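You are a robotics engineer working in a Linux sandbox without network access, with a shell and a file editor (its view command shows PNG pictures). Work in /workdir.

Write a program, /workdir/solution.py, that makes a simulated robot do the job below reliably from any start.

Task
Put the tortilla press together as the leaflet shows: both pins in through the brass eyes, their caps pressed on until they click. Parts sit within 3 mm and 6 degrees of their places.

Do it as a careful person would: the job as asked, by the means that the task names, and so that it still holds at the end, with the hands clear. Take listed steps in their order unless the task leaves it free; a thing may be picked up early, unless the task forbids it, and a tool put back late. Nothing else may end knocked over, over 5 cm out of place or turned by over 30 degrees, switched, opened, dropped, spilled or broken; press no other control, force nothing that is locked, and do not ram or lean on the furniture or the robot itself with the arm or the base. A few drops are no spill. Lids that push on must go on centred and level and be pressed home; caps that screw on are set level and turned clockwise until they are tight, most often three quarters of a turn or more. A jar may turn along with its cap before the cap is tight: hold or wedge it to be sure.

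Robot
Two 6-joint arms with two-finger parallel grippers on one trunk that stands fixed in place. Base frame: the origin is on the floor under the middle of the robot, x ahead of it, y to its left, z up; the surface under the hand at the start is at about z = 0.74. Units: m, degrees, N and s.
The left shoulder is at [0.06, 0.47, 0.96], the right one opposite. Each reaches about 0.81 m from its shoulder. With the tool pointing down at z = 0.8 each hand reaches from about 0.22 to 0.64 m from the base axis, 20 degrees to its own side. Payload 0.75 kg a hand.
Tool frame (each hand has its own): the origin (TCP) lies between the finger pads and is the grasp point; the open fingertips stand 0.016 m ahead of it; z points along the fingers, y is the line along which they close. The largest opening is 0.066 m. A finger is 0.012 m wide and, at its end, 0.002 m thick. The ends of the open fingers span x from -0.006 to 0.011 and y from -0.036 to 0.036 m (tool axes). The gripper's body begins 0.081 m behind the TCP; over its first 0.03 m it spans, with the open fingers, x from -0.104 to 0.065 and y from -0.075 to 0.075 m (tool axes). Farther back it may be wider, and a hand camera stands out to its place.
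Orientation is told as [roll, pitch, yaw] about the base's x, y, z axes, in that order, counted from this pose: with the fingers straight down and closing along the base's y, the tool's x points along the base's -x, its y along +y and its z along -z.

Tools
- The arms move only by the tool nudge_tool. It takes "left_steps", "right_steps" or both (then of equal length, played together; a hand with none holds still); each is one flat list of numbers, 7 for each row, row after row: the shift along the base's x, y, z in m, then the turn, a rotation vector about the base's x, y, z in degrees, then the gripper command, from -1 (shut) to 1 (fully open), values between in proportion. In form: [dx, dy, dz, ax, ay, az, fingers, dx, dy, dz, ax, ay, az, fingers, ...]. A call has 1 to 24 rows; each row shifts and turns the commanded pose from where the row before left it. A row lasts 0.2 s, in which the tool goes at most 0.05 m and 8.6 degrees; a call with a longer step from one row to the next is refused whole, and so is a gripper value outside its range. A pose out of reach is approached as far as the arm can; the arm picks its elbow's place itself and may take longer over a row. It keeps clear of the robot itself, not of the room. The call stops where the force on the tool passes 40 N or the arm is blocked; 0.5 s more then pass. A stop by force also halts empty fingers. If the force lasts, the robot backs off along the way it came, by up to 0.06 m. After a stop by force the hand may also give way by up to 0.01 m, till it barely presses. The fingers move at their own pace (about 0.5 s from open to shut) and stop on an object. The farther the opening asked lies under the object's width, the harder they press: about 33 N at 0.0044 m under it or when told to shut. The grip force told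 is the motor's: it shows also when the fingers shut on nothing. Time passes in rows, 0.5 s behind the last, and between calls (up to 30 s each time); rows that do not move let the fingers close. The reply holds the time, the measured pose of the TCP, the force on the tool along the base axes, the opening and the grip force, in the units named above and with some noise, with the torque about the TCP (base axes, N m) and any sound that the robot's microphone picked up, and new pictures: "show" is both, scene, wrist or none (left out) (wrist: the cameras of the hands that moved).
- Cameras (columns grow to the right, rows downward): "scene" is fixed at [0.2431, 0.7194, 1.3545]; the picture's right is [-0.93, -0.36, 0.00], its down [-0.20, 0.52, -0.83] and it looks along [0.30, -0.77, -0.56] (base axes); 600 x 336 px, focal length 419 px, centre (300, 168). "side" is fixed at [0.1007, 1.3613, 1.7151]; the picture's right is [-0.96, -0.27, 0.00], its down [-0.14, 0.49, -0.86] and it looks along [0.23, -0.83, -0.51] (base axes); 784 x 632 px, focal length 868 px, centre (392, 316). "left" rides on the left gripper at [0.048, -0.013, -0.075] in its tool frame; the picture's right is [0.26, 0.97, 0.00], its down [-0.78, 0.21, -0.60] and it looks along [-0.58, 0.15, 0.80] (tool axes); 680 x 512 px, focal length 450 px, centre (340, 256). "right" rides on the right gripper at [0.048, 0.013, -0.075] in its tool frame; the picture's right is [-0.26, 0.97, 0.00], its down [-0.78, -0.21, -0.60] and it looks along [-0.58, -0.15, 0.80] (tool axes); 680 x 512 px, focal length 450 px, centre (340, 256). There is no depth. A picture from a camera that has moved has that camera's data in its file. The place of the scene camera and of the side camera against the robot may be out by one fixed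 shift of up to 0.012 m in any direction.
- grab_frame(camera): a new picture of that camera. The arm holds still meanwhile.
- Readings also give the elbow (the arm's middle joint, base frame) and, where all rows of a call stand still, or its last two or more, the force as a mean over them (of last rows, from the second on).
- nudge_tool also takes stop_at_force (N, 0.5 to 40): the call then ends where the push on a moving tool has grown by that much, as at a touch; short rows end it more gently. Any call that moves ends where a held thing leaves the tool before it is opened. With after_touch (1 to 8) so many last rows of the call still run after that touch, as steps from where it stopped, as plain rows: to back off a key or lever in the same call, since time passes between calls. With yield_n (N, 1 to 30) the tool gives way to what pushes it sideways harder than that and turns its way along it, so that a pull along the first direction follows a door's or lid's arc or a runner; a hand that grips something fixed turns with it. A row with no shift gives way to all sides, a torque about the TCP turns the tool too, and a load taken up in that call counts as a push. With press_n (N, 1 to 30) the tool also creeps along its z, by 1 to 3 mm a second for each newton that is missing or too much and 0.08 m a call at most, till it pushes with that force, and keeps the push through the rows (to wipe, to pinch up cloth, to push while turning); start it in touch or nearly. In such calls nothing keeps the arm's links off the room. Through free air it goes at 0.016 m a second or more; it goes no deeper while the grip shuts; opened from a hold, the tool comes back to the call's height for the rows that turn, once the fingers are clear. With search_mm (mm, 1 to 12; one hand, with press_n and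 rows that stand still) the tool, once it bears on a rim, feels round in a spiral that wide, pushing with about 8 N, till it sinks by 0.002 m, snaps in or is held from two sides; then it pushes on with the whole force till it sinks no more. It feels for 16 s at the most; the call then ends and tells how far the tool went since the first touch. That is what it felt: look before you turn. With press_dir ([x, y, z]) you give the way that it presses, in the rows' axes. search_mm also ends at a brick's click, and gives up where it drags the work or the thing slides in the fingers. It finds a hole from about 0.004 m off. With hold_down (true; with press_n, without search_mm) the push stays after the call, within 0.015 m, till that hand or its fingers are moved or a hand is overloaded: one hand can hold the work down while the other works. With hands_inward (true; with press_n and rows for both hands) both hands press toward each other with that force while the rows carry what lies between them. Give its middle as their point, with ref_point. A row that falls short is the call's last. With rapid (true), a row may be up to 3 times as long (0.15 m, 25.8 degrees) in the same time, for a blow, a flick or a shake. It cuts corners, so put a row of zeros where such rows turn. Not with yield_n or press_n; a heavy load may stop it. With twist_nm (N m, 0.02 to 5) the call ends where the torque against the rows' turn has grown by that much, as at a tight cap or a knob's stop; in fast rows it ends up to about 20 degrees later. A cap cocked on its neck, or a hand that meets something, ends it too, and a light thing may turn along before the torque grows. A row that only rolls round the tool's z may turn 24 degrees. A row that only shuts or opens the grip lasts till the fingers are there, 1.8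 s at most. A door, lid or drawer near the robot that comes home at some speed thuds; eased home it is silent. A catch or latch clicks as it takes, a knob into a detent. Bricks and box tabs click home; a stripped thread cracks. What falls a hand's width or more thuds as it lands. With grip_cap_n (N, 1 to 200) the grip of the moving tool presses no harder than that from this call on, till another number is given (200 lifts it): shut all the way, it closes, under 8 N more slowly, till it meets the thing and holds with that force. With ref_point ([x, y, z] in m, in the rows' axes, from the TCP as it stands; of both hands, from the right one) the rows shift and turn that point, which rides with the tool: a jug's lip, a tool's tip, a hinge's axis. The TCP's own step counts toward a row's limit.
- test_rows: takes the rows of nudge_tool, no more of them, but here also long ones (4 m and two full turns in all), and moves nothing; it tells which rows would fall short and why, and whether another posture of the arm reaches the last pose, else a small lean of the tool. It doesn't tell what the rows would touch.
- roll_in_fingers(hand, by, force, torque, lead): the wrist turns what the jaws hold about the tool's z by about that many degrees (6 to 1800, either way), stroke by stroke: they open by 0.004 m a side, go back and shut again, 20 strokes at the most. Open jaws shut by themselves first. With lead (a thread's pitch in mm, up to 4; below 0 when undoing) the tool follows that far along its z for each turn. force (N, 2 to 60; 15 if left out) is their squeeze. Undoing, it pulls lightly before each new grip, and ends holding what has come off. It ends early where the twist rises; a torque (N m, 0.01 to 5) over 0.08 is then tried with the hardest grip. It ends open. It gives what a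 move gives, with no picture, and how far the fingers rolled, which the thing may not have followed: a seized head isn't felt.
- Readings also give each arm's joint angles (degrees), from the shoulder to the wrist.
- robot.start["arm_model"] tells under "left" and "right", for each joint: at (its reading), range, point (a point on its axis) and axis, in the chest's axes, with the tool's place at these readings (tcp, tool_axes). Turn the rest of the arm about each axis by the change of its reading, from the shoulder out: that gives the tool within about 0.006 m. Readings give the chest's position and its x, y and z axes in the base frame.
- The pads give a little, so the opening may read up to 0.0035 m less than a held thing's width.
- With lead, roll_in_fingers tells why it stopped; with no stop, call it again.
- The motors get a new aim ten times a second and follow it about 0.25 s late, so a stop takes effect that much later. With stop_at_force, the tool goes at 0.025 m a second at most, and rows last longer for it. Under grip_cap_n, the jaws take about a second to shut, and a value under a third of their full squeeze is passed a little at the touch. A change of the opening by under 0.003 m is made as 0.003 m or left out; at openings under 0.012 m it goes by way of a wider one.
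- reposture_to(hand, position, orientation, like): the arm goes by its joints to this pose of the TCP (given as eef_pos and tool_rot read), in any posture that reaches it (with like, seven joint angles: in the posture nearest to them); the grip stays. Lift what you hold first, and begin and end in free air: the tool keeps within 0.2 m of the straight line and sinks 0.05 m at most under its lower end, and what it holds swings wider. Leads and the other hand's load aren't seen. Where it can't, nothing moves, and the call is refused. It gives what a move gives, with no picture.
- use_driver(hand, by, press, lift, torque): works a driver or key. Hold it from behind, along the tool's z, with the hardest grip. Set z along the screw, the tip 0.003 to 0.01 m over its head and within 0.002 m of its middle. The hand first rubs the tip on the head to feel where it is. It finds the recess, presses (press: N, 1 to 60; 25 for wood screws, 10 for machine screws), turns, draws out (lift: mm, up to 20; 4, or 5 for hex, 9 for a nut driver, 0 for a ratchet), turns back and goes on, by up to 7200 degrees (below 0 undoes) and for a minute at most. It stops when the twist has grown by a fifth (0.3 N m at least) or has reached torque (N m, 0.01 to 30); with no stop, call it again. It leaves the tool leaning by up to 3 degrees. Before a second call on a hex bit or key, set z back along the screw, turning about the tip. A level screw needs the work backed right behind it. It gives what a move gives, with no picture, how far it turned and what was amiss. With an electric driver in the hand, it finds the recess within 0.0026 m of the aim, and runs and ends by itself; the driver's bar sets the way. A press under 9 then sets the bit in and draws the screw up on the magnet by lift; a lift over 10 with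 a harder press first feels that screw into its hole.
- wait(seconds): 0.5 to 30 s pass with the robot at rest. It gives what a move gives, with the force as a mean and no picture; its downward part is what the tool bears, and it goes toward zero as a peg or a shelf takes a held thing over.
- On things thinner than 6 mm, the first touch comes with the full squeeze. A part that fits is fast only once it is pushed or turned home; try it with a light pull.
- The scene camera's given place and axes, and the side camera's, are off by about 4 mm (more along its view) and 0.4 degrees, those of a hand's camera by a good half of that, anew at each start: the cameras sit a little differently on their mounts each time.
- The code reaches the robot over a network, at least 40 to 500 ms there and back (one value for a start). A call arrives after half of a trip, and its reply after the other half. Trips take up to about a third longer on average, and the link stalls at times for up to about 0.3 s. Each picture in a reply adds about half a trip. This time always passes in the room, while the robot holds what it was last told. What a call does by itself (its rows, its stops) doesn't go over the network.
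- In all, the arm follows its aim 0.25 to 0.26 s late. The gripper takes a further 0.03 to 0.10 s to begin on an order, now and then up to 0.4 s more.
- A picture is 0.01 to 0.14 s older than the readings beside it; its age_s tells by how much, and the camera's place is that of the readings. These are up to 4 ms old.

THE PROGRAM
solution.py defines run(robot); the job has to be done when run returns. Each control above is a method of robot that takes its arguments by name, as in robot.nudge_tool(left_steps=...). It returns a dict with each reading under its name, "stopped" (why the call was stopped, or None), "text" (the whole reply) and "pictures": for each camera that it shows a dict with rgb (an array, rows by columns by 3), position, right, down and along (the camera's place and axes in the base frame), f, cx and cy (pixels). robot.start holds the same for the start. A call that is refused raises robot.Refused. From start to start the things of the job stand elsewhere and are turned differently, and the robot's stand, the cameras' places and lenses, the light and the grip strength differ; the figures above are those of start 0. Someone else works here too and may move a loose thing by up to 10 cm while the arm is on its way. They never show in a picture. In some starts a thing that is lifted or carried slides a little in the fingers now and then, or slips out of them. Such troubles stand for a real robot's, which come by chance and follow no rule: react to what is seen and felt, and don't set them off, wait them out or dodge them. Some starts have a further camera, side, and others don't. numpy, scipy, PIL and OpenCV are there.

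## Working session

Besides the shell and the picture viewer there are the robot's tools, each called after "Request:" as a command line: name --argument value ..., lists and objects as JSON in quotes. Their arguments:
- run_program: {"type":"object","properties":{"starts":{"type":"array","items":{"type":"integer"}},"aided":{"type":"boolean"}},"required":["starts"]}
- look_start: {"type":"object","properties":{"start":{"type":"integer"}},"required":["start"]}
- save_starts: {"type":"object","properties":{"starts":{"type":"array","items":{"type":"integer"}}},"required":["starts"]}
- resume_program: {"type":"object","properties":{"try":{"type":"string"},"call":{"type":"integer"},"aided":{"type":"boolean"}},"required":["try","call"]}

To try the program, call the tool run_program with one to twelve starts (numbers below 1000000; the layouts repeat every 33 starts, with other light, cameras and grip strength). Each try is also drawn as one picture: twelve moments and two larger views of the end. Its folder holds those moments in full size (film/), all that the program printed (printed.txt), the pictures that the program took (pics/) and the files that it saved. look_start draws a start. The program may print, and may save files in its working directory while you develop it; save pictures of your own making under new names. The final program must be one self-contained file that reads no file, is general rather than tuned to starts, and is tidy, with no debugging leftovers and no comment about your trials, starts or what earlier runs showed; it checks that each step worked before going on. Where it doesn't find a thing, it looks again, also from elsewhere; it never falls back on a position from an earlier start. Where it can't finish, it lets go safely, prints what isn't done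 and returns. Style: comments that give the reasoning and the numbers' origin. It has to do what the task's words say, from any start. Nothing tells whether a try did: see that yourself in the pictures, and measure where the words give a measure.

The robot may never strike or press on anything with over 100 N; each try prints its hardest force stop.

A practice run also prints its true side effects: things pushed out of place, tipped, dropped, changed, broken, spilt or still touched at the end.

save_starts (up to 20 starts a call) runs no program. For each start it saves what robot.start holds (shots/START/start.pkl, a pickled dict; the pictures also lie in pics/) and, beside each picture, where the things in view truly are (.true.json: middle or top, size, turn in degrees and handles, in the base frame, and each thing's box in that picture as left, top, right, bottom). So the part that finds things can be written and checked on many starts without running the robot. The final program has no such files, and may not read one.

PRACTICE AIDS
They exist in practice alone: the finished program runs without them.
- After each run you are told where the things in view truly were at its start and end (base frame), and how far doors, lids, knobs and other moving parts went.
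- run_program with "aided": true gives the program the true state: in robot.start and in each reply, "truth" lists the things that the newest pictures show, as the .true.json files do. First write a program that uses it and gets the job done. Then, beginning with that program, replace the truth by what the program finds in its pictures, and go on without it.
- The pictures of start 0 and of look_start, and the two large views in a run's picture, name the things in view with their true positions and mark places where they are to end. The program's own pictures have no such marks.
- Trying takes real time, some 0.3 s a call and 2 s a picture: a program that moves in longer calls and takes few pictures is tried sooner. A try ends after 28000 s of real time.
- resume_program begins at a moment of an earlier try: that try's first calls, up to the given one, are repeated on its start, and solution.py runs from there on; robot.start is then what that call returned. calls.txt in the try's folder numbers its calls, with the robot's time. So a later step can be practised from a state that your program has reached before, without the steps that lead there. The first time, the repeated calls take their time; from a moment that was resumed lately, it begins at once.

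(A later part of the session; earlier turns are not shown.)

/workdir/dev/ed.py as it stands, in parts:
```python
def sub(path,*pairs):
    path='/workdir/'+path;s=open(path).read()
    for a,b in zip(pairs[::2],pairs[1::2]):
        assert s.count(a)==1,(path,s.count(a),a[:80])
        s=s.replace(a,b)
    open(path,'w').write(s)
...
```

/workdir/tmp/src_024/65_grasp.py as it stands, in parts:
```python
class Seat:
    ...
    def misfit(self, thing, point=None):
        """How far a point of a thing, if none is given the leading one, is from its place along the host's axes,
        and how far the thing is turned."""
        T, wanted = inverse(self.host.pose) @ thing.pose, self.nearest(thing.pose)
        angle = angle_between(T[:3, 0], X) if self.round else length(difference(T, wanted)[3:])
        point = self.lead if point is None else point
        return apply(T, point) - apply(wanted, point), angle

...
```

```bash
cd /workdir && cat src/85_job.py
```

```text
# ----------------------------------------------------------------------------------- the job

ATTEMPTS = 8                            # for each part
GENTLE = 2.4                            # N: a part slides in with about 1, the whole press slides away with 4
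ENTERED = 3.5                           # a part this far in its seat is past the chamfers


class Job(Worker):
    """Fits the parts. After any trouble it frees the hands, looks round afresh and carries on."""

    def __init__(self, robot):
        super().__init__(robot)
        self.seats = seats_of(self.world)

    def position_base(self):
        """Slides the base to where both hands can work on it, having first cleared its way."""
        world, base = self.world, self.world.base
        goal, early, in_way = working_place(world)
        if awkwardness(base.pose) < awkwardness(goal) + (3 if self.seats[0].part else 1.5):
            return
        world.reserved = [(base.solids[:1], T) for T in slid(base.pose, goal, np.linspace(0, 1, 7), early)]
        for thing in reversed(in_way):
            self.inspect(thing)
            move = Transfer(world, thing, next(seat for seat in self.seats if thing in seat.things), goal)
            self.pick(move)
            self.put_down(move.arm, move.place)
        world.reserved = []
        for _ in range(5):
            arm, grasp, width, poses = drag_grip(world, goal, early)
            self.park(arm.other)
            self.seize(arm, base, grasp, width)
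            self.drag(arm, poses)
            self.let_go(arm)
            self.inspect(base)
            if awkwardness(base.pose) < awkwardness(goal) + 0.8:
                break

    def drag(self, arm, poses):
        """Leads the gripped base through the poses, leaning the soft arm against the drag that it feels."""
        base = self.world.base
        grasp, rest = inverse(base.pose) @ arm.tool.pose, arm.force
        for T in [*poses[1:], poses[-1], poses[-1]]:
            self.slide(arm, T @ grasp, 5, 0.8 * (rest - arm.force) * (1, 1, 0))
        base.restart(None, slid(base.pose, arm.tool.pose @ inverse(grasp), 1.0), (3, 3, 0.5, 0.5, 0.5, 3))

    def present(self, arm, seat, poses):
        """Brings the held part to just before its seat, and returns the one of the poses that it chose for it."""
        thing = arm.held
        tools = seat.host.pose @ poses @ inverse(thing.local)
        q = arm.joints_for(shift(*np.outer(seat.host.pose[:3, :3] @ seat.waiting, (0, 0.3, 1)))[:, None] @ tools)
        costs = strain(q).sum(0) + tools[:, 2, 1] ** 2
        bodies = obstacles(arm, other_arm=False)
        for i in np.argsort(costs)[:np.isfinite(costs).sum()]:
            if clearance(arm, q[:, i], bodies, load=False).min() > -1.5:
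                self.go(arm, [q[-1, i]])
                return poses[i]
        raise Trouble(f"the {thing.kind} lies badly in the fingers")

    def aim(self, arm, seat, wanted, watchers):
        """Lines the held part up 3 mm before the mouth, and returns the tool's pose for that."""
        thing = arm.held
        for _ in range(6):
            self.check_hold(arm, *watchers)
            if not (seat.host.seen or self.world.base.seen):
                raise Trouble("the press has moved")
            before = seat.tool_pose(thing, wanted, seat.mouth + 3)
            lead = apply(thing.local, seat.lead)
            miss = apply(before, lead) - apply(arm.tool.pose, lead)
            across = miss - seat.outward * (miss @ seat.outward)
            if length(difference(before, arm.tool.pose)[3:]) > 12:
                self.present(arm, seat, wanted[None])       # it has swung in the fingers, so the hand needs a new way
            elif length(across) > 7:
                self.slide(arm, shift(*across) @ arm.tool.pose, 6)      # coming in on a slant, it could catch
            else:
                self.settle(arm, before, 0.5, lead, seat.outward)
            if length(miss) < 2.5:
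                break
        return before

    def enter(self, arm, seat, wanted, watchers, offsets):
        """Tries the held part in the mouth; where it does not go in, tries again a little aside."""
        thing = arm.held
        for offset in offsets:
            before = self.aim(arm, seat, shift(*offset) @ wanted, watchers)
            self.creep(arm, before, -seat.outward, 10, GENTLE)
            self.check_hold(arm, *watchers)
            if seat.depth(thing) > ENTERED:
                return
            if len(thing.fits) > 1:         # one view alone can be matched at more than one angle
                self.world.find_in_hand(thing, [fit.picture for fit in thing.fits])
            self.slide(arm, before, 3, NO_PUSH)
        raise Trouble(f"the {thing.kind} does not go in")

    def confirm(self, seat, thing, arms):
        """Counts a part as fitted once a picture shows it in its seat, with the hands off."""
        self.look(arms, thing)
        if not (thing.seen and seat.holds(thing)):
            self.inspect(thing)
        if not seat.holds(thing):
            raise Trouble(f"the {seat.name} is not home")
        seat.part = thing

    def oversee(self, arm, points, lean):
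        """Has the free hand watch these points from its own side, if it can get a view of them."""
        try:
            return [self.watch([arm.other], points, (140, 280), Z - lean * arm.other.side * Y, arm.held)]
        except Trouble:
            return []

    def fit_bar(self, seat, thing):
        """Lowers the plate's tongue or the lever's end into its fork."""
        arm = self.fetch(thing, seat)
        bore = apply(seat.poses[0], seat.lead)
        wanted = self.present(arm, seat, seat.poses)
        watchers = self.oversee(arm, apply(seat.host.pose, bore + grid((-31, -13, 13, 31), (-10, 10), (14, 30))), 0.2)
        self.enter(arm, seat, wanted, watchers, np.outer((0, 0, 0.7, -0.7, 1.4, -1.4), X) - 1.2 * seat.wall)
        self.creep(arm, arm.tool.pose, -Z, 30, GENTLE)
        self.check_hold(arm, *watchers)
        # With its round end against the fork's back wall, its bore is in line with the eye.
        self.creep(arm, arm.tool.pose, seat.host.pose[:3, :3] @ seat.wall, 5, 1)
        self.let_go(arm, seat.host)
        self.confirm(seat, thing, [arm, *watchers])

    def fit_block(self, seat, thing):
        arm = self.fetch(thing, seat)
        wanted = self.present(arm, seat, seat.poses)
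        watchers = self.oversee(arm, apply(seat.host.pose @ wanted, grid((-6, 6), (-6, 6), (2, 8))), 2)
        self.enter(arm, seat, wanted, watchers, spiral(Z, 0.3, 8))
        self.creep(arm, arm.tool.pose, -Z, 14, 5)
        self.let_go(arm, seat.host)
        self.confirm(seat, thing, [arm, *watchers])

    def fit_pin(self, seat, thing):
        if seat.depth(thing) > ENTERED:
            arm = self.retake(thing)
        else:
            arm = self.fetch(thing, seat)
            self.enter(arm, seat, self.present(arm, seat, seat.poses), [], spiral(X, 1.0, 6))
        # The press may slide away before the hand, so only pictures tell whether the pin really goes in.
        before, left = np.inf, seat.mouth - seat.depth(thing, 10)
        while 1.5 < left < before - 1:
            start = seat.tool_pose(thing, seat.nearest(thing.pose), left)
            self.creep(arm, start, -seat.outward, min(left + 1, 24), GENTLE, 4)
            self.check_hold(arm)
            before, left = left, seat.mouth - seat.depth(thing, 10)
        if left > 12:
            self.previous(seat).part = None
            raise Trouble("the pin sticks, so the part that it is to hold has to be set again")
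        self.let_go(arm, seat.host)
        self.confirm(seat, thing, [arm])

    def fit_cap(self, seat, thing):
        entered = seat.depth(thing) > ENTERED
        arm = self.retake(thing) if entered else self.fetch(thing, seat)
        # The pin slides freely and the press is light, so the other hand holds the pin's head against the push.
        brace = self.retake(self.previous(seat).part)
        self.creep(brace, brace.tool.pose, seat.outward, 3, 0)
        if not entered:
            self.enter(arm, seat, self.present(arm, seat, seat.poses), [], spiral(X, 0.8, 6))
        if not self.squeeze(arm, brace, -seat.outward):
            # If it has clicked at some other time, it withstands a light pull.
            self.creep(arm, arm.tool.pose, seat.outward, 12, 4, 4)
            self.check_hold(arm)
            if not seat.holds(thing):
                raise Trouble("the cap has not clicked")
        seat.part = thing
        self.let_go(arm, seat.host)
        self.let_go(brace, seat.host)

    def previous(self, seat):
        return self.seats[self.seats.index(seat) - 1]

    def fill(self, seat):
        """Fits the nearest free part of the right kind."""
        rivals = [other for other in self.seats if other is not seat and other.things is seat.things]
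        free = [thing for thing in seat.things
                if thing.placed and not any(thing is other.part or other.depth(thing, 12) > 0 for other in rivals)]
        if not free:
            raise Trouble(f"the {seat.name} is not to be seen")
        thing = min(free, key=lambda thing: length(seat.misfit(thing)[0]))
        if thing.parent:
            self.inspect(thing)
        {"pin": self.fit_pin, "cap": self.fit_cap, "block": self.fit_block}.get(thing.kind, self.fit_bar)(seat, thing)

    def review(self):
        """Looks at the finished press from both sides, and closely at any part that neither view bears out."""
        base, doubtful = self.world.base, self.seats
        parts = [seat.part for seat in self.seats if seat.part]
        for side in (1, -1):
            self.park(*self.arms)
            self.world.observe([self.view(base, Z + side * base.pose[:3, 0])], [base, *parts], parts)
            doubtful = [seat for seat in doubtful if seat.part and not (seat.part.seen and seat.holds(seat.part))]
        for seat in doubtful:
            thing, seat.part = seat.part, None
            self.confirm(seat, thing, [])

    def straighten(self, seat):
        """Centres a bar that has swung aside on its pin, by shutting the fingers over the press's middle line."""
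        thing = seat.part
        wanted = seat.host.pose @ seat.nearest(thing.pose)
        self.park(*self.arms)
        arm, grasp, width = self.free_grasp(thing, wanted)
        self.seize(arm, thing, inverse(thing.pose) @ wanted @ grasp, width, 0.5)
        thing.local = seat.nearest(thing.pose)
        thing.loosen((1, 0.3, 0.3, 0.2, 0.5, 1.5))
        self.let_go(arm)

    def free_hand(self, arm):
        """After trouble: leaves a part in its seat if it is home or fast, and otherwise sets it down."""
        thing = arm.held
        seat = next((seat for seat in self.seats if thing in seat.things and seat.depth(thing, 12) > -10), None)
        if seat and thing is not seat.part and arm.width >= EMPTY:
            with contextlib.suppress(Trouble):          # at full stretch the arm has to leave by a curve
                self.creep(arm, arm.tool.pose, seat.outward, seat.depth(thing, 12) + 15, 4, 5)
                self.sees_load(arm)
        if seat and (thing is seat.part or seat.depth(thing, 6) > ENTERED):
            self.let_go(arm, seat.host)
        elif thing and arm.width >= EMPTY:
            self.put_down(arm, spare_place(arm))
        elif arm.opening == 0:
            if thing:
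                self.world.lose(thing)
            arm.held = None
            self.let_go(arm)

    def free_hands(self):
        # A hand that steadies a fitted pin lets go last.
        for arm in sorted(self.arms, key=lambda arm: any(arm.held is seat.part for seat in self.seats)):
            self.free_hand(arm)

    def assemble(self):
        """Carries on from the last part that is fitted."""
        self.free_hands()
        self.survey()
        if not (self.world.base.known and self.world.board.known):
            raise Trouble("the base and its board are not to be seen")
        for seat in reversed(list(itertools.takewhile(lambda seat: not seat.part, reversed(self.seats)))):
            self.position_base()
            self.fill(seat)
        for _ in range(4):
            self.review()
            swung = [seat for seat in self.seats if seat.part and not seat.part.small and seat.swing() > 1.7]
            if not swung:
                return
            self.straighten(swung[0])
        print(f"The {swung[0].name} may sit a little aside.")

    def give_up(self, arm):
        """Lowers whatever is still held onto what is under it, and takes the hand away."""
        if arm.held:
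            self.creep(arm, arm.tool.pose, -Z, 150, 1, 5)
            self.let_go(arm)
        self.park(arm)

    def finish(self):
        """Ends with both hands open and clear, whatever has happened."""
        for step in (self.free_hands, *(functools.partial(self.give_up, arm) for arm in self.arms)):
            try:
                step()
            except (Trouble, self.robot.Refused) as trouble:
                print(f"Could not clear the hands: {trouble}.")
        missing = [seat.name for seat in self.seats if not seat.part]
        print("Not done: " + ", ".join(missing) + "." if missing else "The press is assembled.")


def run(robot):
    job, troubles = Job(robot), collections.Counter()
    while ATTEMPTS not in troubles.values():
        try:
            job.assemble()
            break
        except (Trouble, robot.Refused) as trouble:
            print(f"Trouble: {trouble}.")
            troubles[sum(seat.part is None for seat in job.seats)] += 1
    job.finish()
```

```bash
cd /workdir && sed -n 1,110p src/65_grasp.py && cat dev/ed.py dev/build.py
```

```text
class Seat:
    """A part's place in the press, and the straight way into it.

    `poses` are the part's equally good poses in the host's frame. The part comes in against the
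    direction `out`; its point `lead` meets the mouth when it has `mouth` mm still to go. A fork
    has its back in the direction `wall`.
    """

    def __init__(self, name, things, host, poses, out, mouth, lead, wall=np.zeros(3)):
        self.name, self.things, self.host, self.poses = name, things, host, np.reshape(poses, (-1, 4, 4))
        self.out, self.mouth, self.lead, self.wall = out, mouth, np.array(lead, float), wall
        self.round = len(self.poses) > 2
        # Where a part waits to go in. The plate clears the tall fork by only 3 mm, so it waits a little way off.
        self.waiting = out * (mouth + 20) + np.array([0, 12, 14]) * (things[0].kind == "plate")
        self.part = None                # the part that has been seen to sit there

    def nearest(self, T):
        """The one of the poses that is most like T, in the host's frame."""
        return self.poses[np.einsum("ij,nij->n", (inverse(self.host.pose) @ T)[:3, :3], self.poses[:, :3, :3]).argmax()]

    def misfit(self, thing, point=None):
        """How far a point of a thing, if none is given the leading one, is from its place along the host's axes,
        and how far the thing is turned."""
        T, wanted = inverse(self.host.pose) @ thing.pose, self.nearest(thing.pose)
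        angle = angle_between(T[:3, 0], X) if self.round else length(difference(T, wanted)[3:])
        point = self.lead if point is None else point
        return apply(T, point) - apply(wanted, point), angle

    def holds(self, thing):
        """The task allows 3 mm and 6 degrees; a little is kept in hand for the picture's error."""
        # Of a fitted pin only the head shows. That tells little of its lean, which the bores see to anyway.
        miss, angle = self.misfit(thing, (0, 0, 0) if self.round else None)
        if thing.fits:
            # A picture tells distance only to about 2 per cent.
            camera = max(thing.fits, key=lambda fit: fit.size * fit.quality).picture.camera
            sight = (thing.pose - camera.pose)[:3, 3] @ self.host.pose[:3, :3]
            miss -= sight * np.clip(miss @ sight / (sight @ sight), -0.02, 0.02)
        # A part can be off only toward the seat's open sides; any other way, it is the picture that errs.
        loose = length(np.maximum([miss @ self.out, -miss @ self.wall], 0))
        return thing.placed and loose < 2.6 and length(miss) < 7 and angle < (12 if self.round else 5.5)

    def swing(self):
        """How far the fitted bar's middle is off the press's middle line."""
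        return abs(apply(inverse(self.host.pose) @ self.part.pose, self.part.middle)[0])

    def depth(self, thing, aside=3.0):
        """How far a thing is in the mouth, if it is in line with it."""
        miss, angle = self.misfit(thing)
        in_line = thing.placed and length(np.cross(miss, self.out)) < aside and angle < 25 and miss @ self.out > -6
        return self.mouth - miss @ self.out if in_line else -np.inf

    def tool_pose(self, thing, wanted, left):
        """Where the hand is when the part that it holds has `left` mm to go to the pose `wanted`."""
        return self.host.pose @ shift(*self.out * left) @ wanted @ inverse(thing.local)

    @property
    def outward(self):
        return self.host.pose[:3, :3] @ self.out


def seats_of(world):
    """The seats in the leaflet's order."""
    base, rolls = world.base, turn("x", np.arange(0, 360, 7.5))

    def pin_and_cap(name, bore):
        return [Seat(name + " pin", world.pins, base, bore @ shift(CHEEK + 10) @ rolls, X, -TIP - 10, (TIP, 0, 0)),
                Seat(name + " cap", world.caps, base, bore @ shift(-CHEEK - 10.7) @ rolls, -X, 11.3, (10, 0, 0))]

    return [Seat("top plate", [world.plate], base, PLATE_SEAT, Z, 24, (0, 0, 28), Y),
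            *pin_and_cap("hinge", HINGE),
            Seat("wear block", [world.block], world.plate, SOCKET @ turn("z", [0, 180]), Z, 12, (0, 0, -12)),
            Seat("lever", [world.lever], base, FULCRUM @ turn("y", [0, 180]), Z, 26, (0, 0, 0), -Y),
            *pin_and_cap("lever", FULCRUM)]


@functools.lru_cache(maxsize=None)
def grasps(kind):
    """Tool poses in a thing's frame, with the width held and what speaks against fitting the part so held."""
    rows = []
    for (grip, width, depth), tilt, flip in itertools.product(GRIPS[kind], np.arange(0, 360, 7.5), (0, 180)):
        lean = abs(wrap(2 * tilt)) / 2
        # The corners of the fingertips, 11 mm apart, stay 2 mm short of what the thing lies on.
        beyond = min((depth - 2 - 5.5 * np.sin(lean * RAD)) / max(np.cos(lean * RAD), 0.3), 10)
        G = grip @ turn("y", 180 + tilt) @ turn("z", flip) @ shift(-PINCH[0], 0, beyond - 16)
        if width == 16 and G[1, 2] * grip[1, 3] > 0.1:
            continue                        # a finger would shut on the block's peg
        if kind == "cap" and abs(G[0, 1]) > 0.5:
            cost = np.inf                   # a finger covers its hole
        elif kind in ("pin", "cap"):
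            # Leaning back from the fork leaves room for the other hand, and lets the camera sight along the pin.
            ahead = grip[:3, 0] @ G[:3, :3]
            pitch = np.arctan2(ahead[2], -ahead[0]) / RAD
            cost = ((pitch - (38 if kind == "pin" else 46)) / 16) ** 2 if 10 < pitch < 65 else np.inf
        else:
            cost = (lean / 70) ** 2 + length(grip[:3, 3] - GRIPS[kind][0][0][:3, 3]) / 50
            if kind != "block" and G[1, 0] * grip[1, 3] < 0:
                cost += 0.4                 # the hand's camera looks away from the round end
            if width == 40:
                cost += 1.0                 # held by its ends, the block can slip along the watcher's line of sight
        rows.append((G, width, cost))
    return tuple(map(np.array, zip(*rows)))


def resting_places(world, thing, rests):
    """Poses in which a thing could be set down: on the board, or on the top plate if it is small."""
    # On the board a thing may overhang, so long as its middle stays well inside the edge.
    surfaces = [(world.board, shift(z=12), (308, 132), 22)]
    if thing.small and world.plate.parent is world.base:
        surfaces += [(world.plate, shift(x, -103, 16), (12, 60), 12) for x in (-50, 50)]
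    places = []
def sub(path,*pairs):
    path='/workdir/'+path;s=open(path).read()
    for a,b in zip(pairs[::2],pairs[1::2]):
        assert s.count(a)==1,(path,s.count(a),a[:80])
        s=s.replace(a,b)
    open(path,'w').write(s)
def swap(path,name,text):
    """Replaces the function or method of that name."""
    import re
    path='/workdir/'+path;s=open(path).read()
    ms=list(re.finditer(r'^( *)def '+name+r'\(.*\n(?:\1 .*\n|\n(?=\1 ))*',s,re.M));assert len(ms)==1,(name,len(ms))
    m=ms[0];text=text.strip('\n')
    open(path,'w').write(s[:m.start()]+(text+'\n' if text else '')+(s[m.end():] if text else s[m.end():].lstrip('\n')))
import sys,glob
src=''.join(open(f).read() for f in sorted(glob.glob('/workdir/src/[1-8]*.py')))
for f in sys.argv[1:]: src+='\n'+open(f).read()
open('/workdir/solution.py','w').write(src.rstrip()+'\n')
compile(src,'solution.py','exec')
```

```bash
cd /workdir && cat src/80_job.py src/70_rig.py
```

```text
# ------------------------------------------------------------------------ looking and handling

EMPTY = 5.0                             # fingers closer than this hold nothing


class Worker(Rig):
    """Finds things, picks them up and sets them down."""

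    def __init__(self, robot):
        super().__init__(robot)
        self.fixed = [Camera(self.world, name, None, camera_pose(data), spread_of(8, 0.4))
                      for name, data in robot.start["pictures"].items() if name in ("scene", "side")]
        self.earlier = Camera(self.world, "earlier", None, shift(), np.zeros(6))

    def picture(self, camera):
        return Picture(camera, self.robot.grab_frame(camera=camera.name)["pictures"][camera.name])

    def keep(self, picture):
        """Ties a hand's picture to where it was taken, so that it stays of use when the hand moves on."""
        self.earlier.restart(picture.camera, shift(), np.zeros(6))
        self.earlier.attach(None)
        self.earlier.grey, picture.camera = picture.camera.grey, self.earlier

    def look(self, arms, *things):
        pictures = [self.picture(arm.camera) for arm in arms]
        self.world.observe(pictures, [self.world.base, self.world.plate, *things], things)
        return pictures

    def park(self, *arms):
        for arm in arms:
            if travel(arm.joints, PARKED) > 60:
                self.go(arm, [PARKED])

    def watch(self, arms, points, distances, facing=Z, subject=None):
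        """Takes the one of the arms that gets the better view to where it sees the points."""
        views = {arm: viewpoints(arm, points, distances, facing, subject) for arm in arms}
        arm = min(arms, key=lambda arm: views[arm][1])
        arm.opening = OPEN
        self.go(arm, views[arm][0])
        return arm

    def take_stock(self, pictures):
        """Checks on everything that the pictures should show, and looks in them for what is missing."""
        world = self.world
        for picture in pictures:
            picture.camera.balance(picture)
        things = [thing for thing in world.things if not thing.small or pictures[0].camera not in self.fixed]
        world.observe(pictures, things, [thing for thing in things if thing.loose])
        for thing in things:
            if thing.loose and thing.missed:
                world.lose(thing)
        for thing in things:
            # A pin's head looks just like a cap, so the pins have to be known first.
            needed = [] if thing in world.things[:3] else world.pins if thing.kind == "cap" else [world.board]
            if (thing.astray or not thing.known) and all(other.known for other in needed):
                world.find(thing, pictures)

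    def survey(self):
        """Looks over the work from afar, which also calibrates both arms, and then piece by piece if need be."""
        world = self.world
        self.park(*self.arms)
        self.take_stock([self.picture(camera) for camera in self.fixed])
        wide = [(side * x, 20, (125, 170), (380, 520)) for side in (1, -1) for x in (50, 215)]
        close = [(side * x, y, (80, 90), (230, 330)) for side in (1, -1) for x in (70, 210, 350) for y in (-110, 110)]
        for number, (x, y, half, distances) in enumerate(wide + close):
            if number >= len(wide) and not world.missing():
                return
            arm = self.arms[x > 0]
            middle = world.board.pose if world.board.known else shift(480, 0, TABLE) @ turn("z", -90)
            self.park(arm.other)
            patch = grid(*np.outer(half, np.linspace(-1, 1, 5)), [20])
            self.watch([arm], apply(middle @ shift(x, y), patch), distances)
            picture = self.picture(arm.camera)
            arm.see_fingers(picture)
            self.take_stock([picture])

    def view(self, thing, facing):
        """Takes a close picture of a thing with whichever hand is better placed for it."""
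        points = apply(thing.pose, thing.skin[::len(thing.skin) // 15])
        near = 130 + 0.6 * np.ptp(thing.skin, axis=0).max()
        arm = self.watch([arm for arm in self.arms if not arm.held], points, (near, near + 90), facing, thing)
        return self.picture(arm.camera)

    def inspect(self, thing):
        """Looks at a thing from close by. A loose one is found afresh, as its two ends can now be told apart."""
        world, middle = self.world, apply(thing.pose, thing.middle)
        across = 0.8 * (thing.kind in ("cap", "lever")) * unit(thing.pose[:3, 0] * (1, 1, 0))
        pictures, facing = [], [Z + across, Z - across]
        for second in (False, True):
            pictures.append(self.view(thing, facing))
            landmarks = [other for other in world.things[:3] if not other.fallen]
            world.observe(pictures[-1:], landmarks + [thing] * bool(thing.parent), [thing])
            # From one side alone, the block's ways of lying look alike, and a fallen thing's height is unsure.
            telling = second or not (thing.fallen or thing is world.block)
            if thing.seen or (telling and world.find(thing, pictures, nearby=True) and (second or not thing.ambiguous)):
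                return
            sides = apply(turn("z", range(0, 360, 30)), (1.3, 0, 1))
            other = angle_between(sides, pictures[0].camera.pose[:3, 3] - middle) > 50
            facing = sides[other & (abs(sides @ across) >= length(across))]
            if not second:
                self.keep(pictures[0])
        world.lose(thing)
        raise Trouble(f"the {thing.kind} is not where it was")

    def seize(self, arm, thing, grasp, width, tolerance=1.2):
        """Shuts the hand on a thing, aiming by the hand's own camera on the way."""
        opening = opening_for(arm, thing.pose @ grasp, width, obstacles(arm, other_arm=False)) or width + 8
        arm.opening = min(opening, OPEN)
        self.go(arm, [arm.joints_for(backed_off(thing.pose @ grasp, 60))])
        for distance in (24, 0):
            self.look([arm], thing)
            if not thing.seen or length(difference(thing.pose @ grasp, arm.tool.pose)[3:]) > 25:
                raise Trouble(f"the {thing.kind} has moved")
            self.settle(arm, backed_off(thing.pose @ grasp, distance), tolerance)
        self.grip(arm, 0)
        # The pads give, so the opening reads up to 3.5 mm under the width; on a slant it reads more.
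        if not width - 5 < arm.width < width + 6:
            raise Trouble(f"the {thing.kind} is not in the fingers")

    def pick(self, move):
        arm, thing = move.arm, move.thing
        self.park(arm.other)
        self.seize(arm, thing, move.grasp @ move.skew, move.width)
        self.hold(arm, thing, move.grasp)
        self.slide(arm, [shift(z=50) @ arm.tool.pose, shift(z=20) @ backed_off(arm.tool.pose, 35)])
        self.check_hold(arm)

    def hold(self, arm, thing, grasp):
        """From now on the thing goes with the hand, whose pads have centred and squared it."""
        arm.held, thing.fallen = thing, False
        thing.attach(arm.tool)
        thing.local = aligned(thing.local, grasp[:3, 1], Y, apply(grasp, PINCH))
        thing.loosen((1, 3, 1, 3, 2, 3), grasp @ shift(*PINCH))
        A = adjoint(inverse(grasp @ shift(*PINCH)))
        information = A.T @ np.diag(np.array([99, 0.5, 99, 1.5, 99, 1.5]) ** -2.0) @ A
        self.world.measure(thing, arm.tool, information, information @ twist_of(inverse(grasp @ thing.local)))

    def sees_load(self, arm, *watchers):
        """Looks how the held thing lies in the fingers now."""
        thing = arm.held
        if arm.width < EMPTY:
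            raise Trouble(f"the {thing.kind} has slipped out of the fingers")
        thing.jolt(0.12)
        pictures = self.look([arm, *watchers], thing)
        if not thing.seen:
            self.world.find_in_hand(thing, pictures[:1])
        return thing.seen

    def check_hold(self, arm, *watchers):
        """What hangs by the very fingertips has to be set down and taken again."""
        thing = arm.held
        if not self.sees_load(arm, *watchers) or gap(PINCH[None], [(thing.solids, thing.local)]) > -1:
            raise Trouble(f"the {thing.kind} has slipped in the fingers")

    def let_go(self, arm, host=None):
        thing = arm.held
        self.relax(arm)
        if thing:
            thing.attach(host)
            thing.loosen(spread_of(1, 1.5), shift(*thing.middle))
        arm.held = None
        width = round(arm.width)
        self.grip(arm, opening_for(arm, arm.tool.pose, width, obstacles(arm, [thing], other_arm=False)) or width + 12)
        tool = arm.tool.pose
        self.slide(arm, [backed_off(tool, 60), shift(z=45) @ tool, backed_off(tool, 20), tool])

    def put_down(self, arm, place):
        thing = arm.held
        self.go(arm, [arm.joints_for(shift(z=40) @ place @ inverse(thing.local))])
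        height = 6 if self.sees_load(arm) else 40
        above = shift(z=height) @ place @ inverse(thing.local)
        self.settle(arm, above, 2)
        self.creep(arm, above, -Z, height + 8, 1)
        self.let_go(arm)

    def fetch(self, thing, seat):
        """Gets a thing into a hand that can bring it to its seat, by way of resting places if need be."""
        for _ in range(4):
            self.inspect(thing)
            move = Transfer(self.world, thing, seat)
            self.pick(move)
            if move.place is None:
                return move.arm
            self.put_down(move.arm, move.place)
        raise Trouble(f"the {thing.kind} cannot be got into the right grip")

    def free_grasp(self, thing, T):
        """The free hand that can most easily grip a thing at pose T, with the grasp and the width held."""
        tools, widths, fitting = grasps(thing.kind)
        costs = fitting + (T @ tools)[:, 2, 1] ** 2
        options = [(*easiest(arm, T @ tools, widths, costs, obstacles(arm, other_arm=False)), arm)
                   for arm in self.arms if not arm.held]
        best, _, arm = min(options, key=lambda option: option[1])
        if best is None:
            raise Trouble(f"no hand can get at the {thing.kind}")
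        return arm, tools[best], widths[best]

    def retake(self, thing):
        """Takes hold of a pin or cap that is already on its way into its seat."""
        arm, grasp, width = self.free_grasp(thing, thing.pose)
        self.seize(arm, thing, grasp, width)
        self.hold(arm, thing, grasp)
        return arm


# ------------------------------------------------------------------------------------ moving

class Trouble(Exception):
    """A step did not go as planned."""


PARKED = np.array([5.0, -28, 112, 0, 85, 0])        # high up on the arm's own side, clear of the work
NO_PUSH = np.zeros(3)


class Rig:
    """Moves the arms along joint paths, making up for their sag and friction."""

    def __init__(self, robot):
        self.robot, self.world = robot, World()
        self.arms = [Arm(self.world, name, robot.start) for name in ("left", "right")]
        self.clicked = False
        for arm in self.arms:
            self.recommand(arm)
        self.follow({arm: [arm.joints + (0, -10, 4, 0, 0, 0), PARKED] for arm in self.arms})

    def take(self, reply):
        self.clicked |= any(sound in reply["text"].partition("heard:")[2] for sound in ("snap", "click"))
        for arm in self.arms:
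            arm.read(reply)

    def recommand(self, arm):
        """The robot does not tell its commanded pose, so at the start and after a stop it is given a known one."""
        arm.command, arm.lean = arm.joints - arm.lag[:, 0], np.zeros(6)
        T = links(arm.side, arm.command)[2]
        angles = Rotation.from_matrix(T[:3, :3] * (-1, 1, -1)).as_euler("xyz", degrees=True)
        try:
            self.take(self.robot.reposture_to(hand=arm.name, position=list(T[:3, 3] / 1000), orientation=list(angles)))
        except self.robot.Refused:
            arm.lag_covariance[:, 0, 0] += 1

    def send(self, commands):
        """Plays each arm's joint commands, a row for each or as many as the limits of a row demand."""
        rows = {}
        for arm, path in commands.items():
            rows[arm] = [arm.command]
            for command in path:
                step = difference(*links(arm.side, [command, rows[arm][-1]])[2])
                pieces = int(max(length(step[:3]) / 47, length(step[3:]) / 8.1)) + 1    # a row: 50 mm, 8.6 degrees
                rows[arm] += list(np.linspace(rows[arm][-1], command, pieces + 1)[1:])
        count = max(map(len, rows.values())) + 1        # two rows at rest give the force as a mean
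        for first in range(0, count, 24):
            steps = {}
            for arm, path in rows.items():
                part = [path[min(i, len(path) - 1)] for i in range(first, min(first + 24, count) + 1)]
                tools, arm.command = links(arm.side, part)[2], part[-1]
                steps[arm.name + "_steps"] = [float(value) for a, b in zip(tools, tools[1:]) for value in
                                              (*difference(b, a) * spread_of(0.001, 1), 2 * arm.opening / OPEN - 1)]
            reply = self.robot.nudge_tool(**steps)
            self.take(reply)
            if reply["stopped"] or "out of reach" in reply["text"]:
                for arm in commands:
                    self.recommand(arm)
                raise Trouble(reply["stopped"] or "a pose was out of reach")

    def follow(self, ways, pace=40.0, pushes=None):
        """Leads arms through their postures, about `pace` mm to a row.

        Arms that may touch something are given `pushes`, the forces they are to press with. What they
        then lag is the work's doing, so nothing is learnt from it.
        """
        commands, before = {}, {arm: arm.joints for arm in ways}
        for arm, way in ways.items():
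            corners = [arm.joints, *way]
            path = np.vstack([np.linspace(a, b, int(travel(a, b) / 15) + 2) for a, b in zip(corners, corners[1:])])
            tools = links(arm.side, path)[2]
            moves = np.array([difference(b, a) for a, b in zip(tools, tools[1:])])
            rows = np.r_[0, np.cumsum(np.maximum(length(moves[:, :3]) / pace, length(moves[:, 3:]) / min(pace / 4, 7)))]
            # The first and last rows are short ones, so that nothing is jerked.
            shares = np.cumsum([0.4, *np.ones(int(rows[-1] + 0.2)), 0.4])
            wanted = np.array([np.interp(shares / shares[-1] * rows[-1], rows, angles) for angles in path.T]).T
            commands[arm] = arm.commands_for(wanted, pushes[arm] if pushes else NO_PUSH)
        self.send(commands)
        if not pushes:
            for arm in ways:
                arm.learn_lag(before[arm])

    def go(self, arm, postures):
        """Takes the arm through free air to the first of the postures that it can get to."""
        for margin, goal in itertools.product((25 if arm.held else 36, 18, 8), postures[:4]):
            way = route(arm, goal, margin)
            if way is not None:
                return self.follow({arm: way}, 24 if arm.held else 40)
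        raise Trouble(f"the {arm.name} arm has no free way")

    def slide(self, arm, goal, pace=10.0, push=None):
        self.follow({arm: arm.line_to(goal)}, pace, None if push is None else {arm: push})

    def settle(self, arm, goal, tolerance, point=PINCH, along=Z):
        """Goes to a pose, again and again until a point of the hand is close enough, above all across `along`."""
        for _ in range(7):
            self.slide(arm, goal, 6)
            miss = apply(goal, point) - apply(arm.tool.pose, point)
            if length(miss - 0.5 * along * (miss @ along)) < tolerance:
                break

    def creep(self, arm, start, direction, distance, limit, step=2.5):
        """Advances from the pose `start` in short steps, pushing harder where it sticks, up to the limit in N.

        Returns how far it got.
        """
        gone, push = (arm.tool.pose - start)[:3, 3] @ direction, 0.0
        for _ in range(int(2 * distance / step) + 16):
            self.slide(arm, shift(*direction * min(gone + step, distance + 1)) @ start, 2, direction * push)
            gained = (arm.tool.pose - start)[:3, 3] @ direction - gone
            gone += gained
            if gone > distance - 0.5 or (gained < 0.4 and push == limit):
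                break
            # Sideways the arm yields 3 mm to the newton, so a push that moves it is changed only gently.
            push = np.clip(push + (1 + 0.4 * push if gained < 0.4 else 0.3 * (0.8 * step - gained)), 0, limit)
        self.world.base.jolt(0.08)
        return gone

    def squeeze(self, arm, brace, direction):
        """Presses two hands toward each other, harder and harder, and tells whether something clicked."""
        self.clicked = False
        for force in range(3, 31, 3):       # a push fit takes 6 to 24 N
            pushes = {arm: force * direction, brace: -force * direction}
            try:
                self.follow({arm: [arm.joints], brace: [brace.joints]}, 2, pushes)
            except Trouble:
                break
            if self.clicked:
                break
        self.relax(arm, brace)
        return self.clicked

    def relax(self, *arms):
        """Takes all push off the arms, so that they do not spring when the fingers open."""
        for arm in arms:
            arm.lean = np.zeros(6)
        self.send({arm: np.linspace(arm.command, arm.joints - arm.lag[:, 0], 5)[1:] for arm in arms})

    def grip(self, arm, opening):
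        arm.opening = min(opening, OPEN)
        self.send({arm: [arm.command] * 3})
```

```bash
cd /workdir && grep -n "small" src/40_world.py | head -5; python3 - <<'E'
import sys; sys.path.insert(0,'dev')
from ed import *
sub('src/65_grasp.py','''        miss, angle = self.misfit(thing)
        in_line =''','''        miss, angle = self.misfit(thing)
        miss -= 0.5 * self.wall * (miss @ self.wall)        # a fork's slot leaves more room along it than across it
        in_line =''')
E
awk 'length>120' src/*.py; python3 dev/build.py && wc -l solution.py && sed -n 1,360p solution.py
```

```text
136:        self.small = kind in ("block", "pin", "cap")
154:        return self.fallen and not self.small
173:        return not self.seen and any(fit.size > (12 if self.small else 50) for fit in self.fits)
197:            play = spread_of(3, 4) if self.small else np.array([2, 2, 1, 1, 0.5, 1.5])
218:        # The large things come first, as their fits narrow the search for the small ones.
2379 solution.py
"""Puts the tortilla press together in the leaflet's order: top plate, hinge pin, its cap, wear
block, lever, lever pin, its cap.

The arms' readings are degrees off, and the fits have about a millimetre of play. So the edges of
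small models of the parts are fitted to the pictures, and one Kalman filter learns from these fits
both where the parts are and how each arm errs. Every placing is aimed with the held part and its
seat in the same picture, and is looked at again afterwards.

Lengths are in mm and angles in degrees; only the calls to the robot use metres. A pose is a 4 x 4
matrix. A twist is a shift followed by a rotation vector.
"""
import collections
import contextlib
import copy
import functools
import itertools

import cv2
import numpy as np
from scipy.sparse.csgraph import dijkstra
from scipy.spatial.transform import Rotation

# ---------------------------------------------------------------------------------- geometry

RAD = np.pi / 180
X, Y, Z = np.eye(3)


def unit(v):
    v = np.asarray(v, float)
    return v / np.maximum(np.linalg.norm(v, axis=-1, keepdims=True), 1e-12)


def length(v):
    return np.linalg.norm(v, axis=-1)


def wrap(angle):
    return (angle + 180) % 360 - 180


def angle_between(a, b):
    return np.arccos(np.clip((unit(a) * unit(b)).sum(-1), -1, 1)) / RAD


def grid(*axes):
    """Every combination of the given values, one to a row."""
    return np.stack(np.meshgrid(*axes, indexing="ij"), -1).reshape(-1, len(axes))


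def sample(points, count):
    return np.random.default_rng(0).permutation(points)[:count]


def spiral(axis, step, count):
    """Evenly spread offsets across one of the main axes, from the middle outward."""
    turns = np.arange(count)[:, None]
    return step * np.sqrt(turns) * (np.cos(2.4 * turns) * np.roll(axis, 1) + np.sin(2.4 * turns) * np.roll(axis, 2))


def pose(rotation, position=(0, 0, 0)):
    """Like the next five functions, this works on stacks as well."""
    rotation, position = np.asarray(rotation), np.asarray(position)
    T = np.zeros(np.broadcast_shapes(rotation.shape[:-2], position.shape[:-1]) + (4, 4))
    T[..., :3, :3], T[..., :3, 3], T[..., 3, 3] = rotation, position, 1
    return T


def shift(x=0.0, y=0.0, z=0.0):
    return pose(np.eye(3), np.stack(np.broadcast_arrays(x, y, z), -1))


def turn(axis, angle):
    """The pose that turns about the axis 'x', 'y' or 'z'."""
    i, j = {"x": (1, 2), "y": (2, 0), "z": (0, 1)}[axis]
    angle = np.asarray(angle) * RAD
    T = np.zeros(angle.shape + (4, 4)) + np.eye(4)
    T[..., i, i] = T[..., j, j] = np.cos(angle)
    T[..., j, i], T[..., i, j] = np.sin(angle), -np.sin(angle)
    return T


def inverse(T):
    back = T[..., :3, :3].swapaxes(-1, -2)
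    return pose(back, -(back @ T[..., :3, 3:])[..., 0])


def apply(T, points):
    points = np.asarray(points, float)
    return points @ T[..., :3, :3].swapaxes(-1, -2) + (T[..., None, :3, 3] if points.ndim > 1 else T[..., :3, 3])


def yaw_of(T):
    return np.arctan2(T[..., 1, 0], T[..., 0, 0]) / RAD


def twist_pose(twist, about=(0, 0, 0)):
    """The pose that turns by the twist about the given point and then shifts."""
    twist = np.asarray(twist, float)
    R = cv2.Rodrigues(twist[3:] * RAD)[0]
    return pose(R, twist[:3] + about - R @ about)


def twist_of(T):
    return np.r_[T[:3, 3], Rotation.from_matrix(T[:3, :3]).as_rotvec() / RAD]


def difference(A, B):
    """The shift and the turn, in the outer axes, that take pose B to pose A."""
    return np.r_[A[:3, 3] - B[:3, 3], twist_of(A @ inverse(B))[3:]]


def between(A, B, share):
    return twist_pose(difference(B, A) * share, A[:3, 3]) @ A


def aligned(T, own, wanted, about=(0, 0, 0)):
    """T after the least turn about its point `about` that lays its direction `own` along `wanted`."""
    now = T[:3, :3] @ own
    return twist_pose(np.r_[0, 0, 0, unit(np.cross(now, wanted)) * angle_between(now, wanted)], apply(T, about)) @ T


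def adjoint(T):
    """Takes a twist told in the frame T to the same motion told in the outer frame."""
    x, y, z = T[:3, 3] * RAD
    A = np.zeros((6, 6))
    A[:3, :3] = A[3:, 3:] = T[:3, :3]
    A[:3, 3:] = np.array([[0, -z, y], [z, 0, -x], [-y, x, 0]]) @ T[:3, :3]
    return A


WOOD, WALNUT, RED, BRASS, STEEL, GREY, PAPER, HOLE, ROBOT, UNKNOWN = range(10)


class Solid:
    """A convex body of one colour between two parallel rings of corners; a mark is only painted on.

    Each row of `edges` holds a piece's two ends, the normals of the two faces that meet there, the
    radius it is rounded with, whether it only stands for a smooth surface, and the colour.
    """

    def __init__(self, colour, a, b, bevel=0.0, mark=False):
        self.a, self.b = a, b = np.array(a, float), np.array(b, float)
        self.colour, self.bevel, self.mark = colour, bevel, mark
        self.centre = (a + b).mean(0) / 2
        self.radius = length(np.vstack([a, b]) - self.centre).max()
        sides = unit(np.cross(np.roll(a, -1, 0) - a, b - a))
        sides *= np.sign(((a - self.centre) * sides).sum(1))[:, None]
        axis = unit(np.cross(a[1] - a[0], a[2] - a[0]))
        axis *= np.sign(axis @ (b[0] - a[0]))
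        self.normals = np.vstack([sides, -axis, axis])
        self.offsets = np.r_[(sides * a).sum(1), -axis @ a[0], axis @ b[0]]

    def edges(self):
        a, b, sides, axis = self.a, self.b, self.normals[:-2], self.normals[-1]
        rows = []
        for i in range(len(a)):
            lines = [(b[i - 1], b[i], axis if self.mark else sides[i - 1], axis, False)]
            if not self.mark:
                lines += [(a[i - 1], a[i], sides[i - 1], -axis, False),
                          (a[i], b[i], sides[i], sides[i - 1], len(a) > 8)]
            for p, q, n1, n2, smooth in lines:
                ends = np.linspace(p, q, int(length(q - p) / max(10, self.radius / 12)) + 2)
                rows += [[*u, *v, *n1, *n2, self.bevel, smooth, self.colour] for u, v in zip(ends, ends[1:])]
        return np.array(rows)

    def skin(self):
        """Points over the surface, nearer together than the thinnest part is wide."""
        def spaced(p, q):
            return np.linspace(p, q, int(length(q - p).max() / 16) + 2)
        if len(self.a) > 4:
            ends = [ring[::len(ring) // 8] for ring in (self.a, self.b)]
            return spaced(*ends).reshape(-1, 3)
        rails = spaced(self.a, self.b).swapaxes(0, 1)
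        cloud = spaced(spaced(rails[0], rails[1]), spaced(rails[3], rails[2]))
        outer = np.ones(cloud.shape[:3], bool)
        outer[1:-1, 1:-1, 1:-1] = False
        return cloud[outer]


def box(colour, xs, ys, zs, bevel=0.0, top=None):
    """A box from its three spans; `top` gives other x and y spans for its second end."""
    def ring(x, y, z):
        return [(x[0], y[0], z), (x[1], y[0], z), (x[1], y[1], z), (x[0], y[1], z)]
    return Solid(colour, ring(xs, ys, zs[0]), ring(*(top or (xs, ys)), zs[1]), bevel)


def rod(colour, axis, span, radius, at=(0, 0), sides=24, end_radius=None, mark=False):
    """A cylinder or cone along an axis. With eight sides the radius is that of the flats."""
    angles = (np.arange(sides) + 0.5) * 2 * np.pi / sides
    outward = np.c_[np.cos(angles), np.sin(angles)] / np.cos(np.pi / sides) ** (1 if sides == 8 else 0.6)
    rings = [np.insert(at + r * outward, "xyz".index(axis), end, 1)
             for r, end in zip((radius, end_radius or radius), span)]
    return Solid(colour, *rings, mark=mark)


def hole(axis, level, facing, radius, at=(0, 0)):
    """The mouth of a hole, as a dark disc on a face."""
    return rod(HOLE, axis, (level, level + 0.02 * facing), radius, at, mark=True)


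def skin_of(solids):
    return np.vstack([solid.skin for solid in solids if not solid.mark])


def gap(points, bodies, limit=40.0):
    """The least distance, up to the limit, from each set of points to bodies given as (solids, pose)."""
    flat = points.reshape(-1, 3).astype(np.float32)
    squares = (flat * flat).sum(1)
    least = np.full(len(flat), limit, np.float32)
    for solids, T in bodies:
        for solid in solids:
            if not solid.mark:
                centre = apply(T, solid.centre).astype(np.float32)
                near = np.nonzero(squares - flat @ (2 * centre) < (solid.radius + limit) ** 2 - centre @ centre)[0]
                normals = (solid.normals @ T[:3, :3].T).astype(np.float32)
                beyond = normals @ flat[near].T - (solid.offsets + normals @ T[:3, 3]).astype(np.float32)[:, None]
                least[near] = np.minimum(least[near], beyond.max(0))
    return least.reshape(points.shape[:-1]).min(-1, initial=limit)


def cast(bodies, rays):
    """Distance, colour and normal of what each ray from the origin meets first."""
    distance = np.full(len(rays), np.inf)
    colour = np.full(len(rays), UNKNOWN)
    normal = np.zeros((len(rays), 3))
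    for solids, T in bodies:
        eye, local = inverse(T)[:3, 3], rays @ T[:3, :3]
        for solid in solids:
            to = solid.centre - eye
            near = np.nonzero(to @ to - np.maximum(local @ to, 0) ** 2 < solid.radius ** 2)[0]
            if not len(near):
                continue
            slope = solid.normals @ local[near].T + 1e-12
            crossing = (solid.offsets - solid.normals @ eye)[:, None] / slope
            entries = np.where(slope < 0, crossing, -np.inf)
            entry = entries.max(0)
            hit = (entry > 0) & (entry < np.where(slope > 0, crossing, np.inf).min(0)) & (entry < distance[near])
            distance[near[hit]], colour[near[hit]] = entry[hit], solid.colour
            normal[near[hit]] = solid.normals[entries[:, hit].argmax(0)] @ T[:3, :3].T
    return distance, colour, normal


# ------------------------------------------------------------------------------------ models
# The sizes are the kit's and the robot's own, measured on close pictures.

TABLE, BOARD = 740.0, 752.0
HINGE = shift(0, 104, 52)             # the two bores in the base's frame; the brass eyes are at +x
FULCRUM = shift(0, -100, 93.2)
PLATE_SEAT = HINGE @ shift(z=-28)
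SOCKET = shift(0, -53.5, 40)          # the peg hole in the top plate's frame
CHEEK = 31.0                          # a fork's outer faces, from its middle
TIP = -84.0                           # a pin's tip, from the middle of its head


def fork(bore, half, wall, wall_top):
    y, z = at = bore[1:3, 3]
    return [box(WALNUT, (13, CHEEK), (y - half, y + half), (24, z + half), 1),
            box(WALNUT, (-CHEEK, -13), (y - half, y + half), (24, z + half), 1),
            box(WALNUT, (-CHEEK, CHEEK), wall, (24, wall_top), 1),
            rod(BRASS, "x", (CHEEK, CHEEK + 0.3), 11.6, at, mark=True), hole("x", CHEEK + 0.3, 1, 4.8, at),
            hole("x", 13, -1, 4.6, at), hole("x", -13, 1, 4.6, at), hole("x", -CHEEK, -1, 4.6, at)]


MODELS = {
    # The board carries a ring for the block and a rest for each pin.
    "board": [box(GREY, (-340, 340), (-165, 165), (0, 12), 2), rod(GREY, "z", (12, 24), 12, (230, 115)),
              box(GREY, (233, 241), (18, 42), (12, 18)), box(GREY, (233, 241), (-57, -33), (12, 18))],
    "leaflet": [box(PAPER, (-211, 211), (-95.5, -94), (0, 268), top=((-211, 211), (51.5, 53)))],
    "base": [box(WOOD, (-90, 90), (-125, 125), (2, 24), 2), *fork(HINGE, 12, (116.3, 124.5), 60),
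             *fork(FULCRUM, 13, (-122, -113.5), 101.4), box(WALNUT, (-13, 13), (-113, -87), (24, 80.2), 1)],
    # The top plate's origin lies under its bore, the lever's in its bore.
    "plate": [box(WOOD, (-85, 85), (-188, -19), (0, 16), 2), box(WALNUT, (-12, 12), (-178, 0), (16, 40), 1.2),
              rod(WALNUT, "x", (-12, 12), 11.8, (0, 28)), hole("x", 12, 1, 4.5, (0, 28)),
              hole("x", -12, -1, 4.5, (0, 28)), hole("z", 40, 1, 5.2, SOCKET[:2, 3])],
    "lever": [box(WALNUT, (-12, 12), (7.5, 250), (-13, 13), 3.2), rod(WALNUT, "x", (-12, 12), 12.9),
              hole("x", 12, 1, 4.7), hole("x", -12, -1, 4.7)],
    "block": [box(BRASS, (-12, 12), (-20, 20), (0, 16), 1.6), rod(BRASS, "z", (-11.5, 0), 4.8)],
    "pin": [rod(RED, "x", (-10, 8), 10, sides=8), rod(RED, "x", (8, 10), 10, sides=8, end_radius=8.3),
            rod(STEEL, "x", (-10, TIP + 2.5), 4), rod(STEEL, "x", (TIP + 2.5, TIP), 4, end_radius=2.5)],
    "cap": [rod(RED, "x", (-8, 10), 10, sides=8), rod(RED, "x", (-8, -10), 10, sides=8, end_radius=8),
            hole("x", 10, 1, 4.2)],
}

TABLE_TOP = [box(WOOD, (-900, 900), (-195, 600), (-100, 0))]        # in the board's frame

# The ways a thing can lie on a level surface, the commonest first.
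RESTS = {
    "board": [shift()], "leaflet": [shift()], "base": [shift()], "plate": [shift()],
    "lever": [shift(z=13), shift(z=12) @ turn("y", 90)],
    "block": [shift(z=12), shift(z=12) @ turn("y", 90), shift(z=20) @ turn("x", 90),
              shift(z=12.4) @ turn("x", 38), shift(z=16) @ turn("x", 180)],
    "pin": [shift(z=10), shift(z=10.9) @ turn("y", -4.8)],
    "cap": [shift(z=10), shift(z=10) @ turn("y", 90), shift(z=10) @ turn("y", -90)],
}


def propped(kind, T):
    return shift(z=-apply(T, skin_of(MODELS[kind]))[:, 2].min()) @ T


# After a fall, a long thing may also lean on something.
LEANING = {"plate": [turn(axis, angle) for angle in (15, -15, 32, -32) for axis in "xy"],
           "lever": [turn("x", angle) @ turn("y", roll) for angle in (14, 30) for roll in (0, 45)],
           "pin": [turn("y", angle) for angle in (20, -25, 45, -50)]}
POSTURES = {kind: rests + [propped(kind, T) for T in LEANING.get(kind, ())] for kind, rests in RESTS.items()}

# Turned end for end, or rolled on its side, a thing may have nearly the same outline; only its holes
# tell. The turns are so numbered that doing two of them gives their numbers' exclusive or.
LOOKALIKES = {"cap": turn("z", [0, 180]), "plate": shift(y=[0, -207]) @ turn("z", [0, 180]),
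              "lever": shift(y=[0, 237.1, 0, 237.1]) @ turn("z", [0, 180, 0, 180]) @ turn("y", [0, 0, 90, 90])}

# Where a thing is gripped: the point, the line along which the fingers close, the width there, and
# how far beyond the point there is room for the fingers. Long things are taken near their centre of mass.
GRIPS = {
    "base": [(shift(x, y, z), width, 12) for x in (-21, 21) for y, z, width in ((-104.5, 85, 35), (108.2, 52, 32.5))],
    "plate": [(shift(0, -99, 28) @ turn("z", 90), 24, 12)],
    "lever": [*((shift(y=y) @ turn("z", 90), 24, 13) for y in (118, 88, 148)),
              (shift(y=108) @ turn("y", 90) @ turn("z", 90), 26, 3)],
    "block": [(shift(z=8) @ turn("z", 90), 24, 8), (shift(z=8), 40, 8),
              *((shift(0, y, 8) @ turn("x", 90), 16, 8) for y in (-13.5, 13.5))],
    "pin": [(turn("x", roll) @ turn("z", 180), 20, 10) for roll in range(0, 180, 45)],
    "cap": [*((turn("x", roll), 20, 10) for roll in range(0, 180, 45)), (turn("z", 90), 20, 10)],
}

OPEN = 66.0
PINCH = np.array([4.5, 0, 10])        # the middle of what the fingertips hold, in the tool's frame

# The hand behind the fingers, with 5 mm to spare.
PALM = [box(ROBOT, (-27, 27), (-80, 80), (-107, -76)), rod(ROBOT, "z", (-220, -107), 38, sides=8),
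        box(ROBOT, (-109, -50), (-27, 27), (-145, -83)), box(ROBOT, (-50, -22), (-23, 23), (-140, -105)),
        box(ROBOT, (27, 70), (-31, 31), (-107, -67))]


@functools.lru_cache(maxsize=None)
def fingers(width):
    """Two tapering fingers, which pinch at their tips, and the knuckles behind them."""
    def span(side, inner, outer):
        return side * (width / 2 + inner), side * (width / 2 + outer)
    return ([box(ROBOT, (-0.45, 9.5), span(side, 0.1, 2), (16.1, -45), top=((-22, 22), span(side, 6, 28.1)))
             for side in (-1, 1)] +
            [box(ROBOT, (-23, 27), span(side, 5, 30), (-81, -45)) for side in (-1, 1)])


# ------------------------------------------------------------------------------------ vision

# With r, g, b as logarithms counted from the grey board's, the ranges of brightness r, yellowness
# g - b and redness (r - g) - (g - b) / 3. Shade is yellowish here, and leaves that redness alone.
COLOURS = [
    (WOOD, (-0.7, 1.2), (0.22, 0.85), (0.05, 0.15)), (WALNUT, (-1.6, 0.15), (0.05, 0.9), (0.11, 0.36)),
    (RED, (-1.7, 1.2), (-0.2, 0.7), (0.39, 3.0)), (BRASS, (-1.2, 1.2), (0.72, 4.0), (-0.8, 0.06)),
    (STEEL, (-1.2, 1.2), (-0.1, 0.45), (-0.04, 0.1)), (GREY, (-1.1, 0.3), (-0.05, 0.2), (-0.025, 0.035)),
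    (PAPER, (-0.3, 1.2), (0.0, 0.25), (-0.02, 0.05)), (HOLE, (-4.0, -1.0), (-1.0, 3.0), (-1.0, 2.0)),
    (ROBOT, (-4.0, -0.5), (-0.2, 0.5), (-0.08, 0.16)),
    # Where a face mirrors the lamp it is paler, and in deep shade it is darker still.
    (RED, (0.35, 1.2), (0.0, 0.3), (0.22, 3.0)), (BRASS, (0.55, 1.2), (0.2, 4.0), (-0.8, -0.04)),
    (WALNUT, (-0.4, 0.15), (0.02, 0.15), (0.08, 0.2)), (WALNUT, (-1.4, -0.8), (0.2, 0.45), (0.07, 0.2)),
    (WOOD, (-1.3, -0.7), (0.3, 1.0), (0.08, 0.17)),
```

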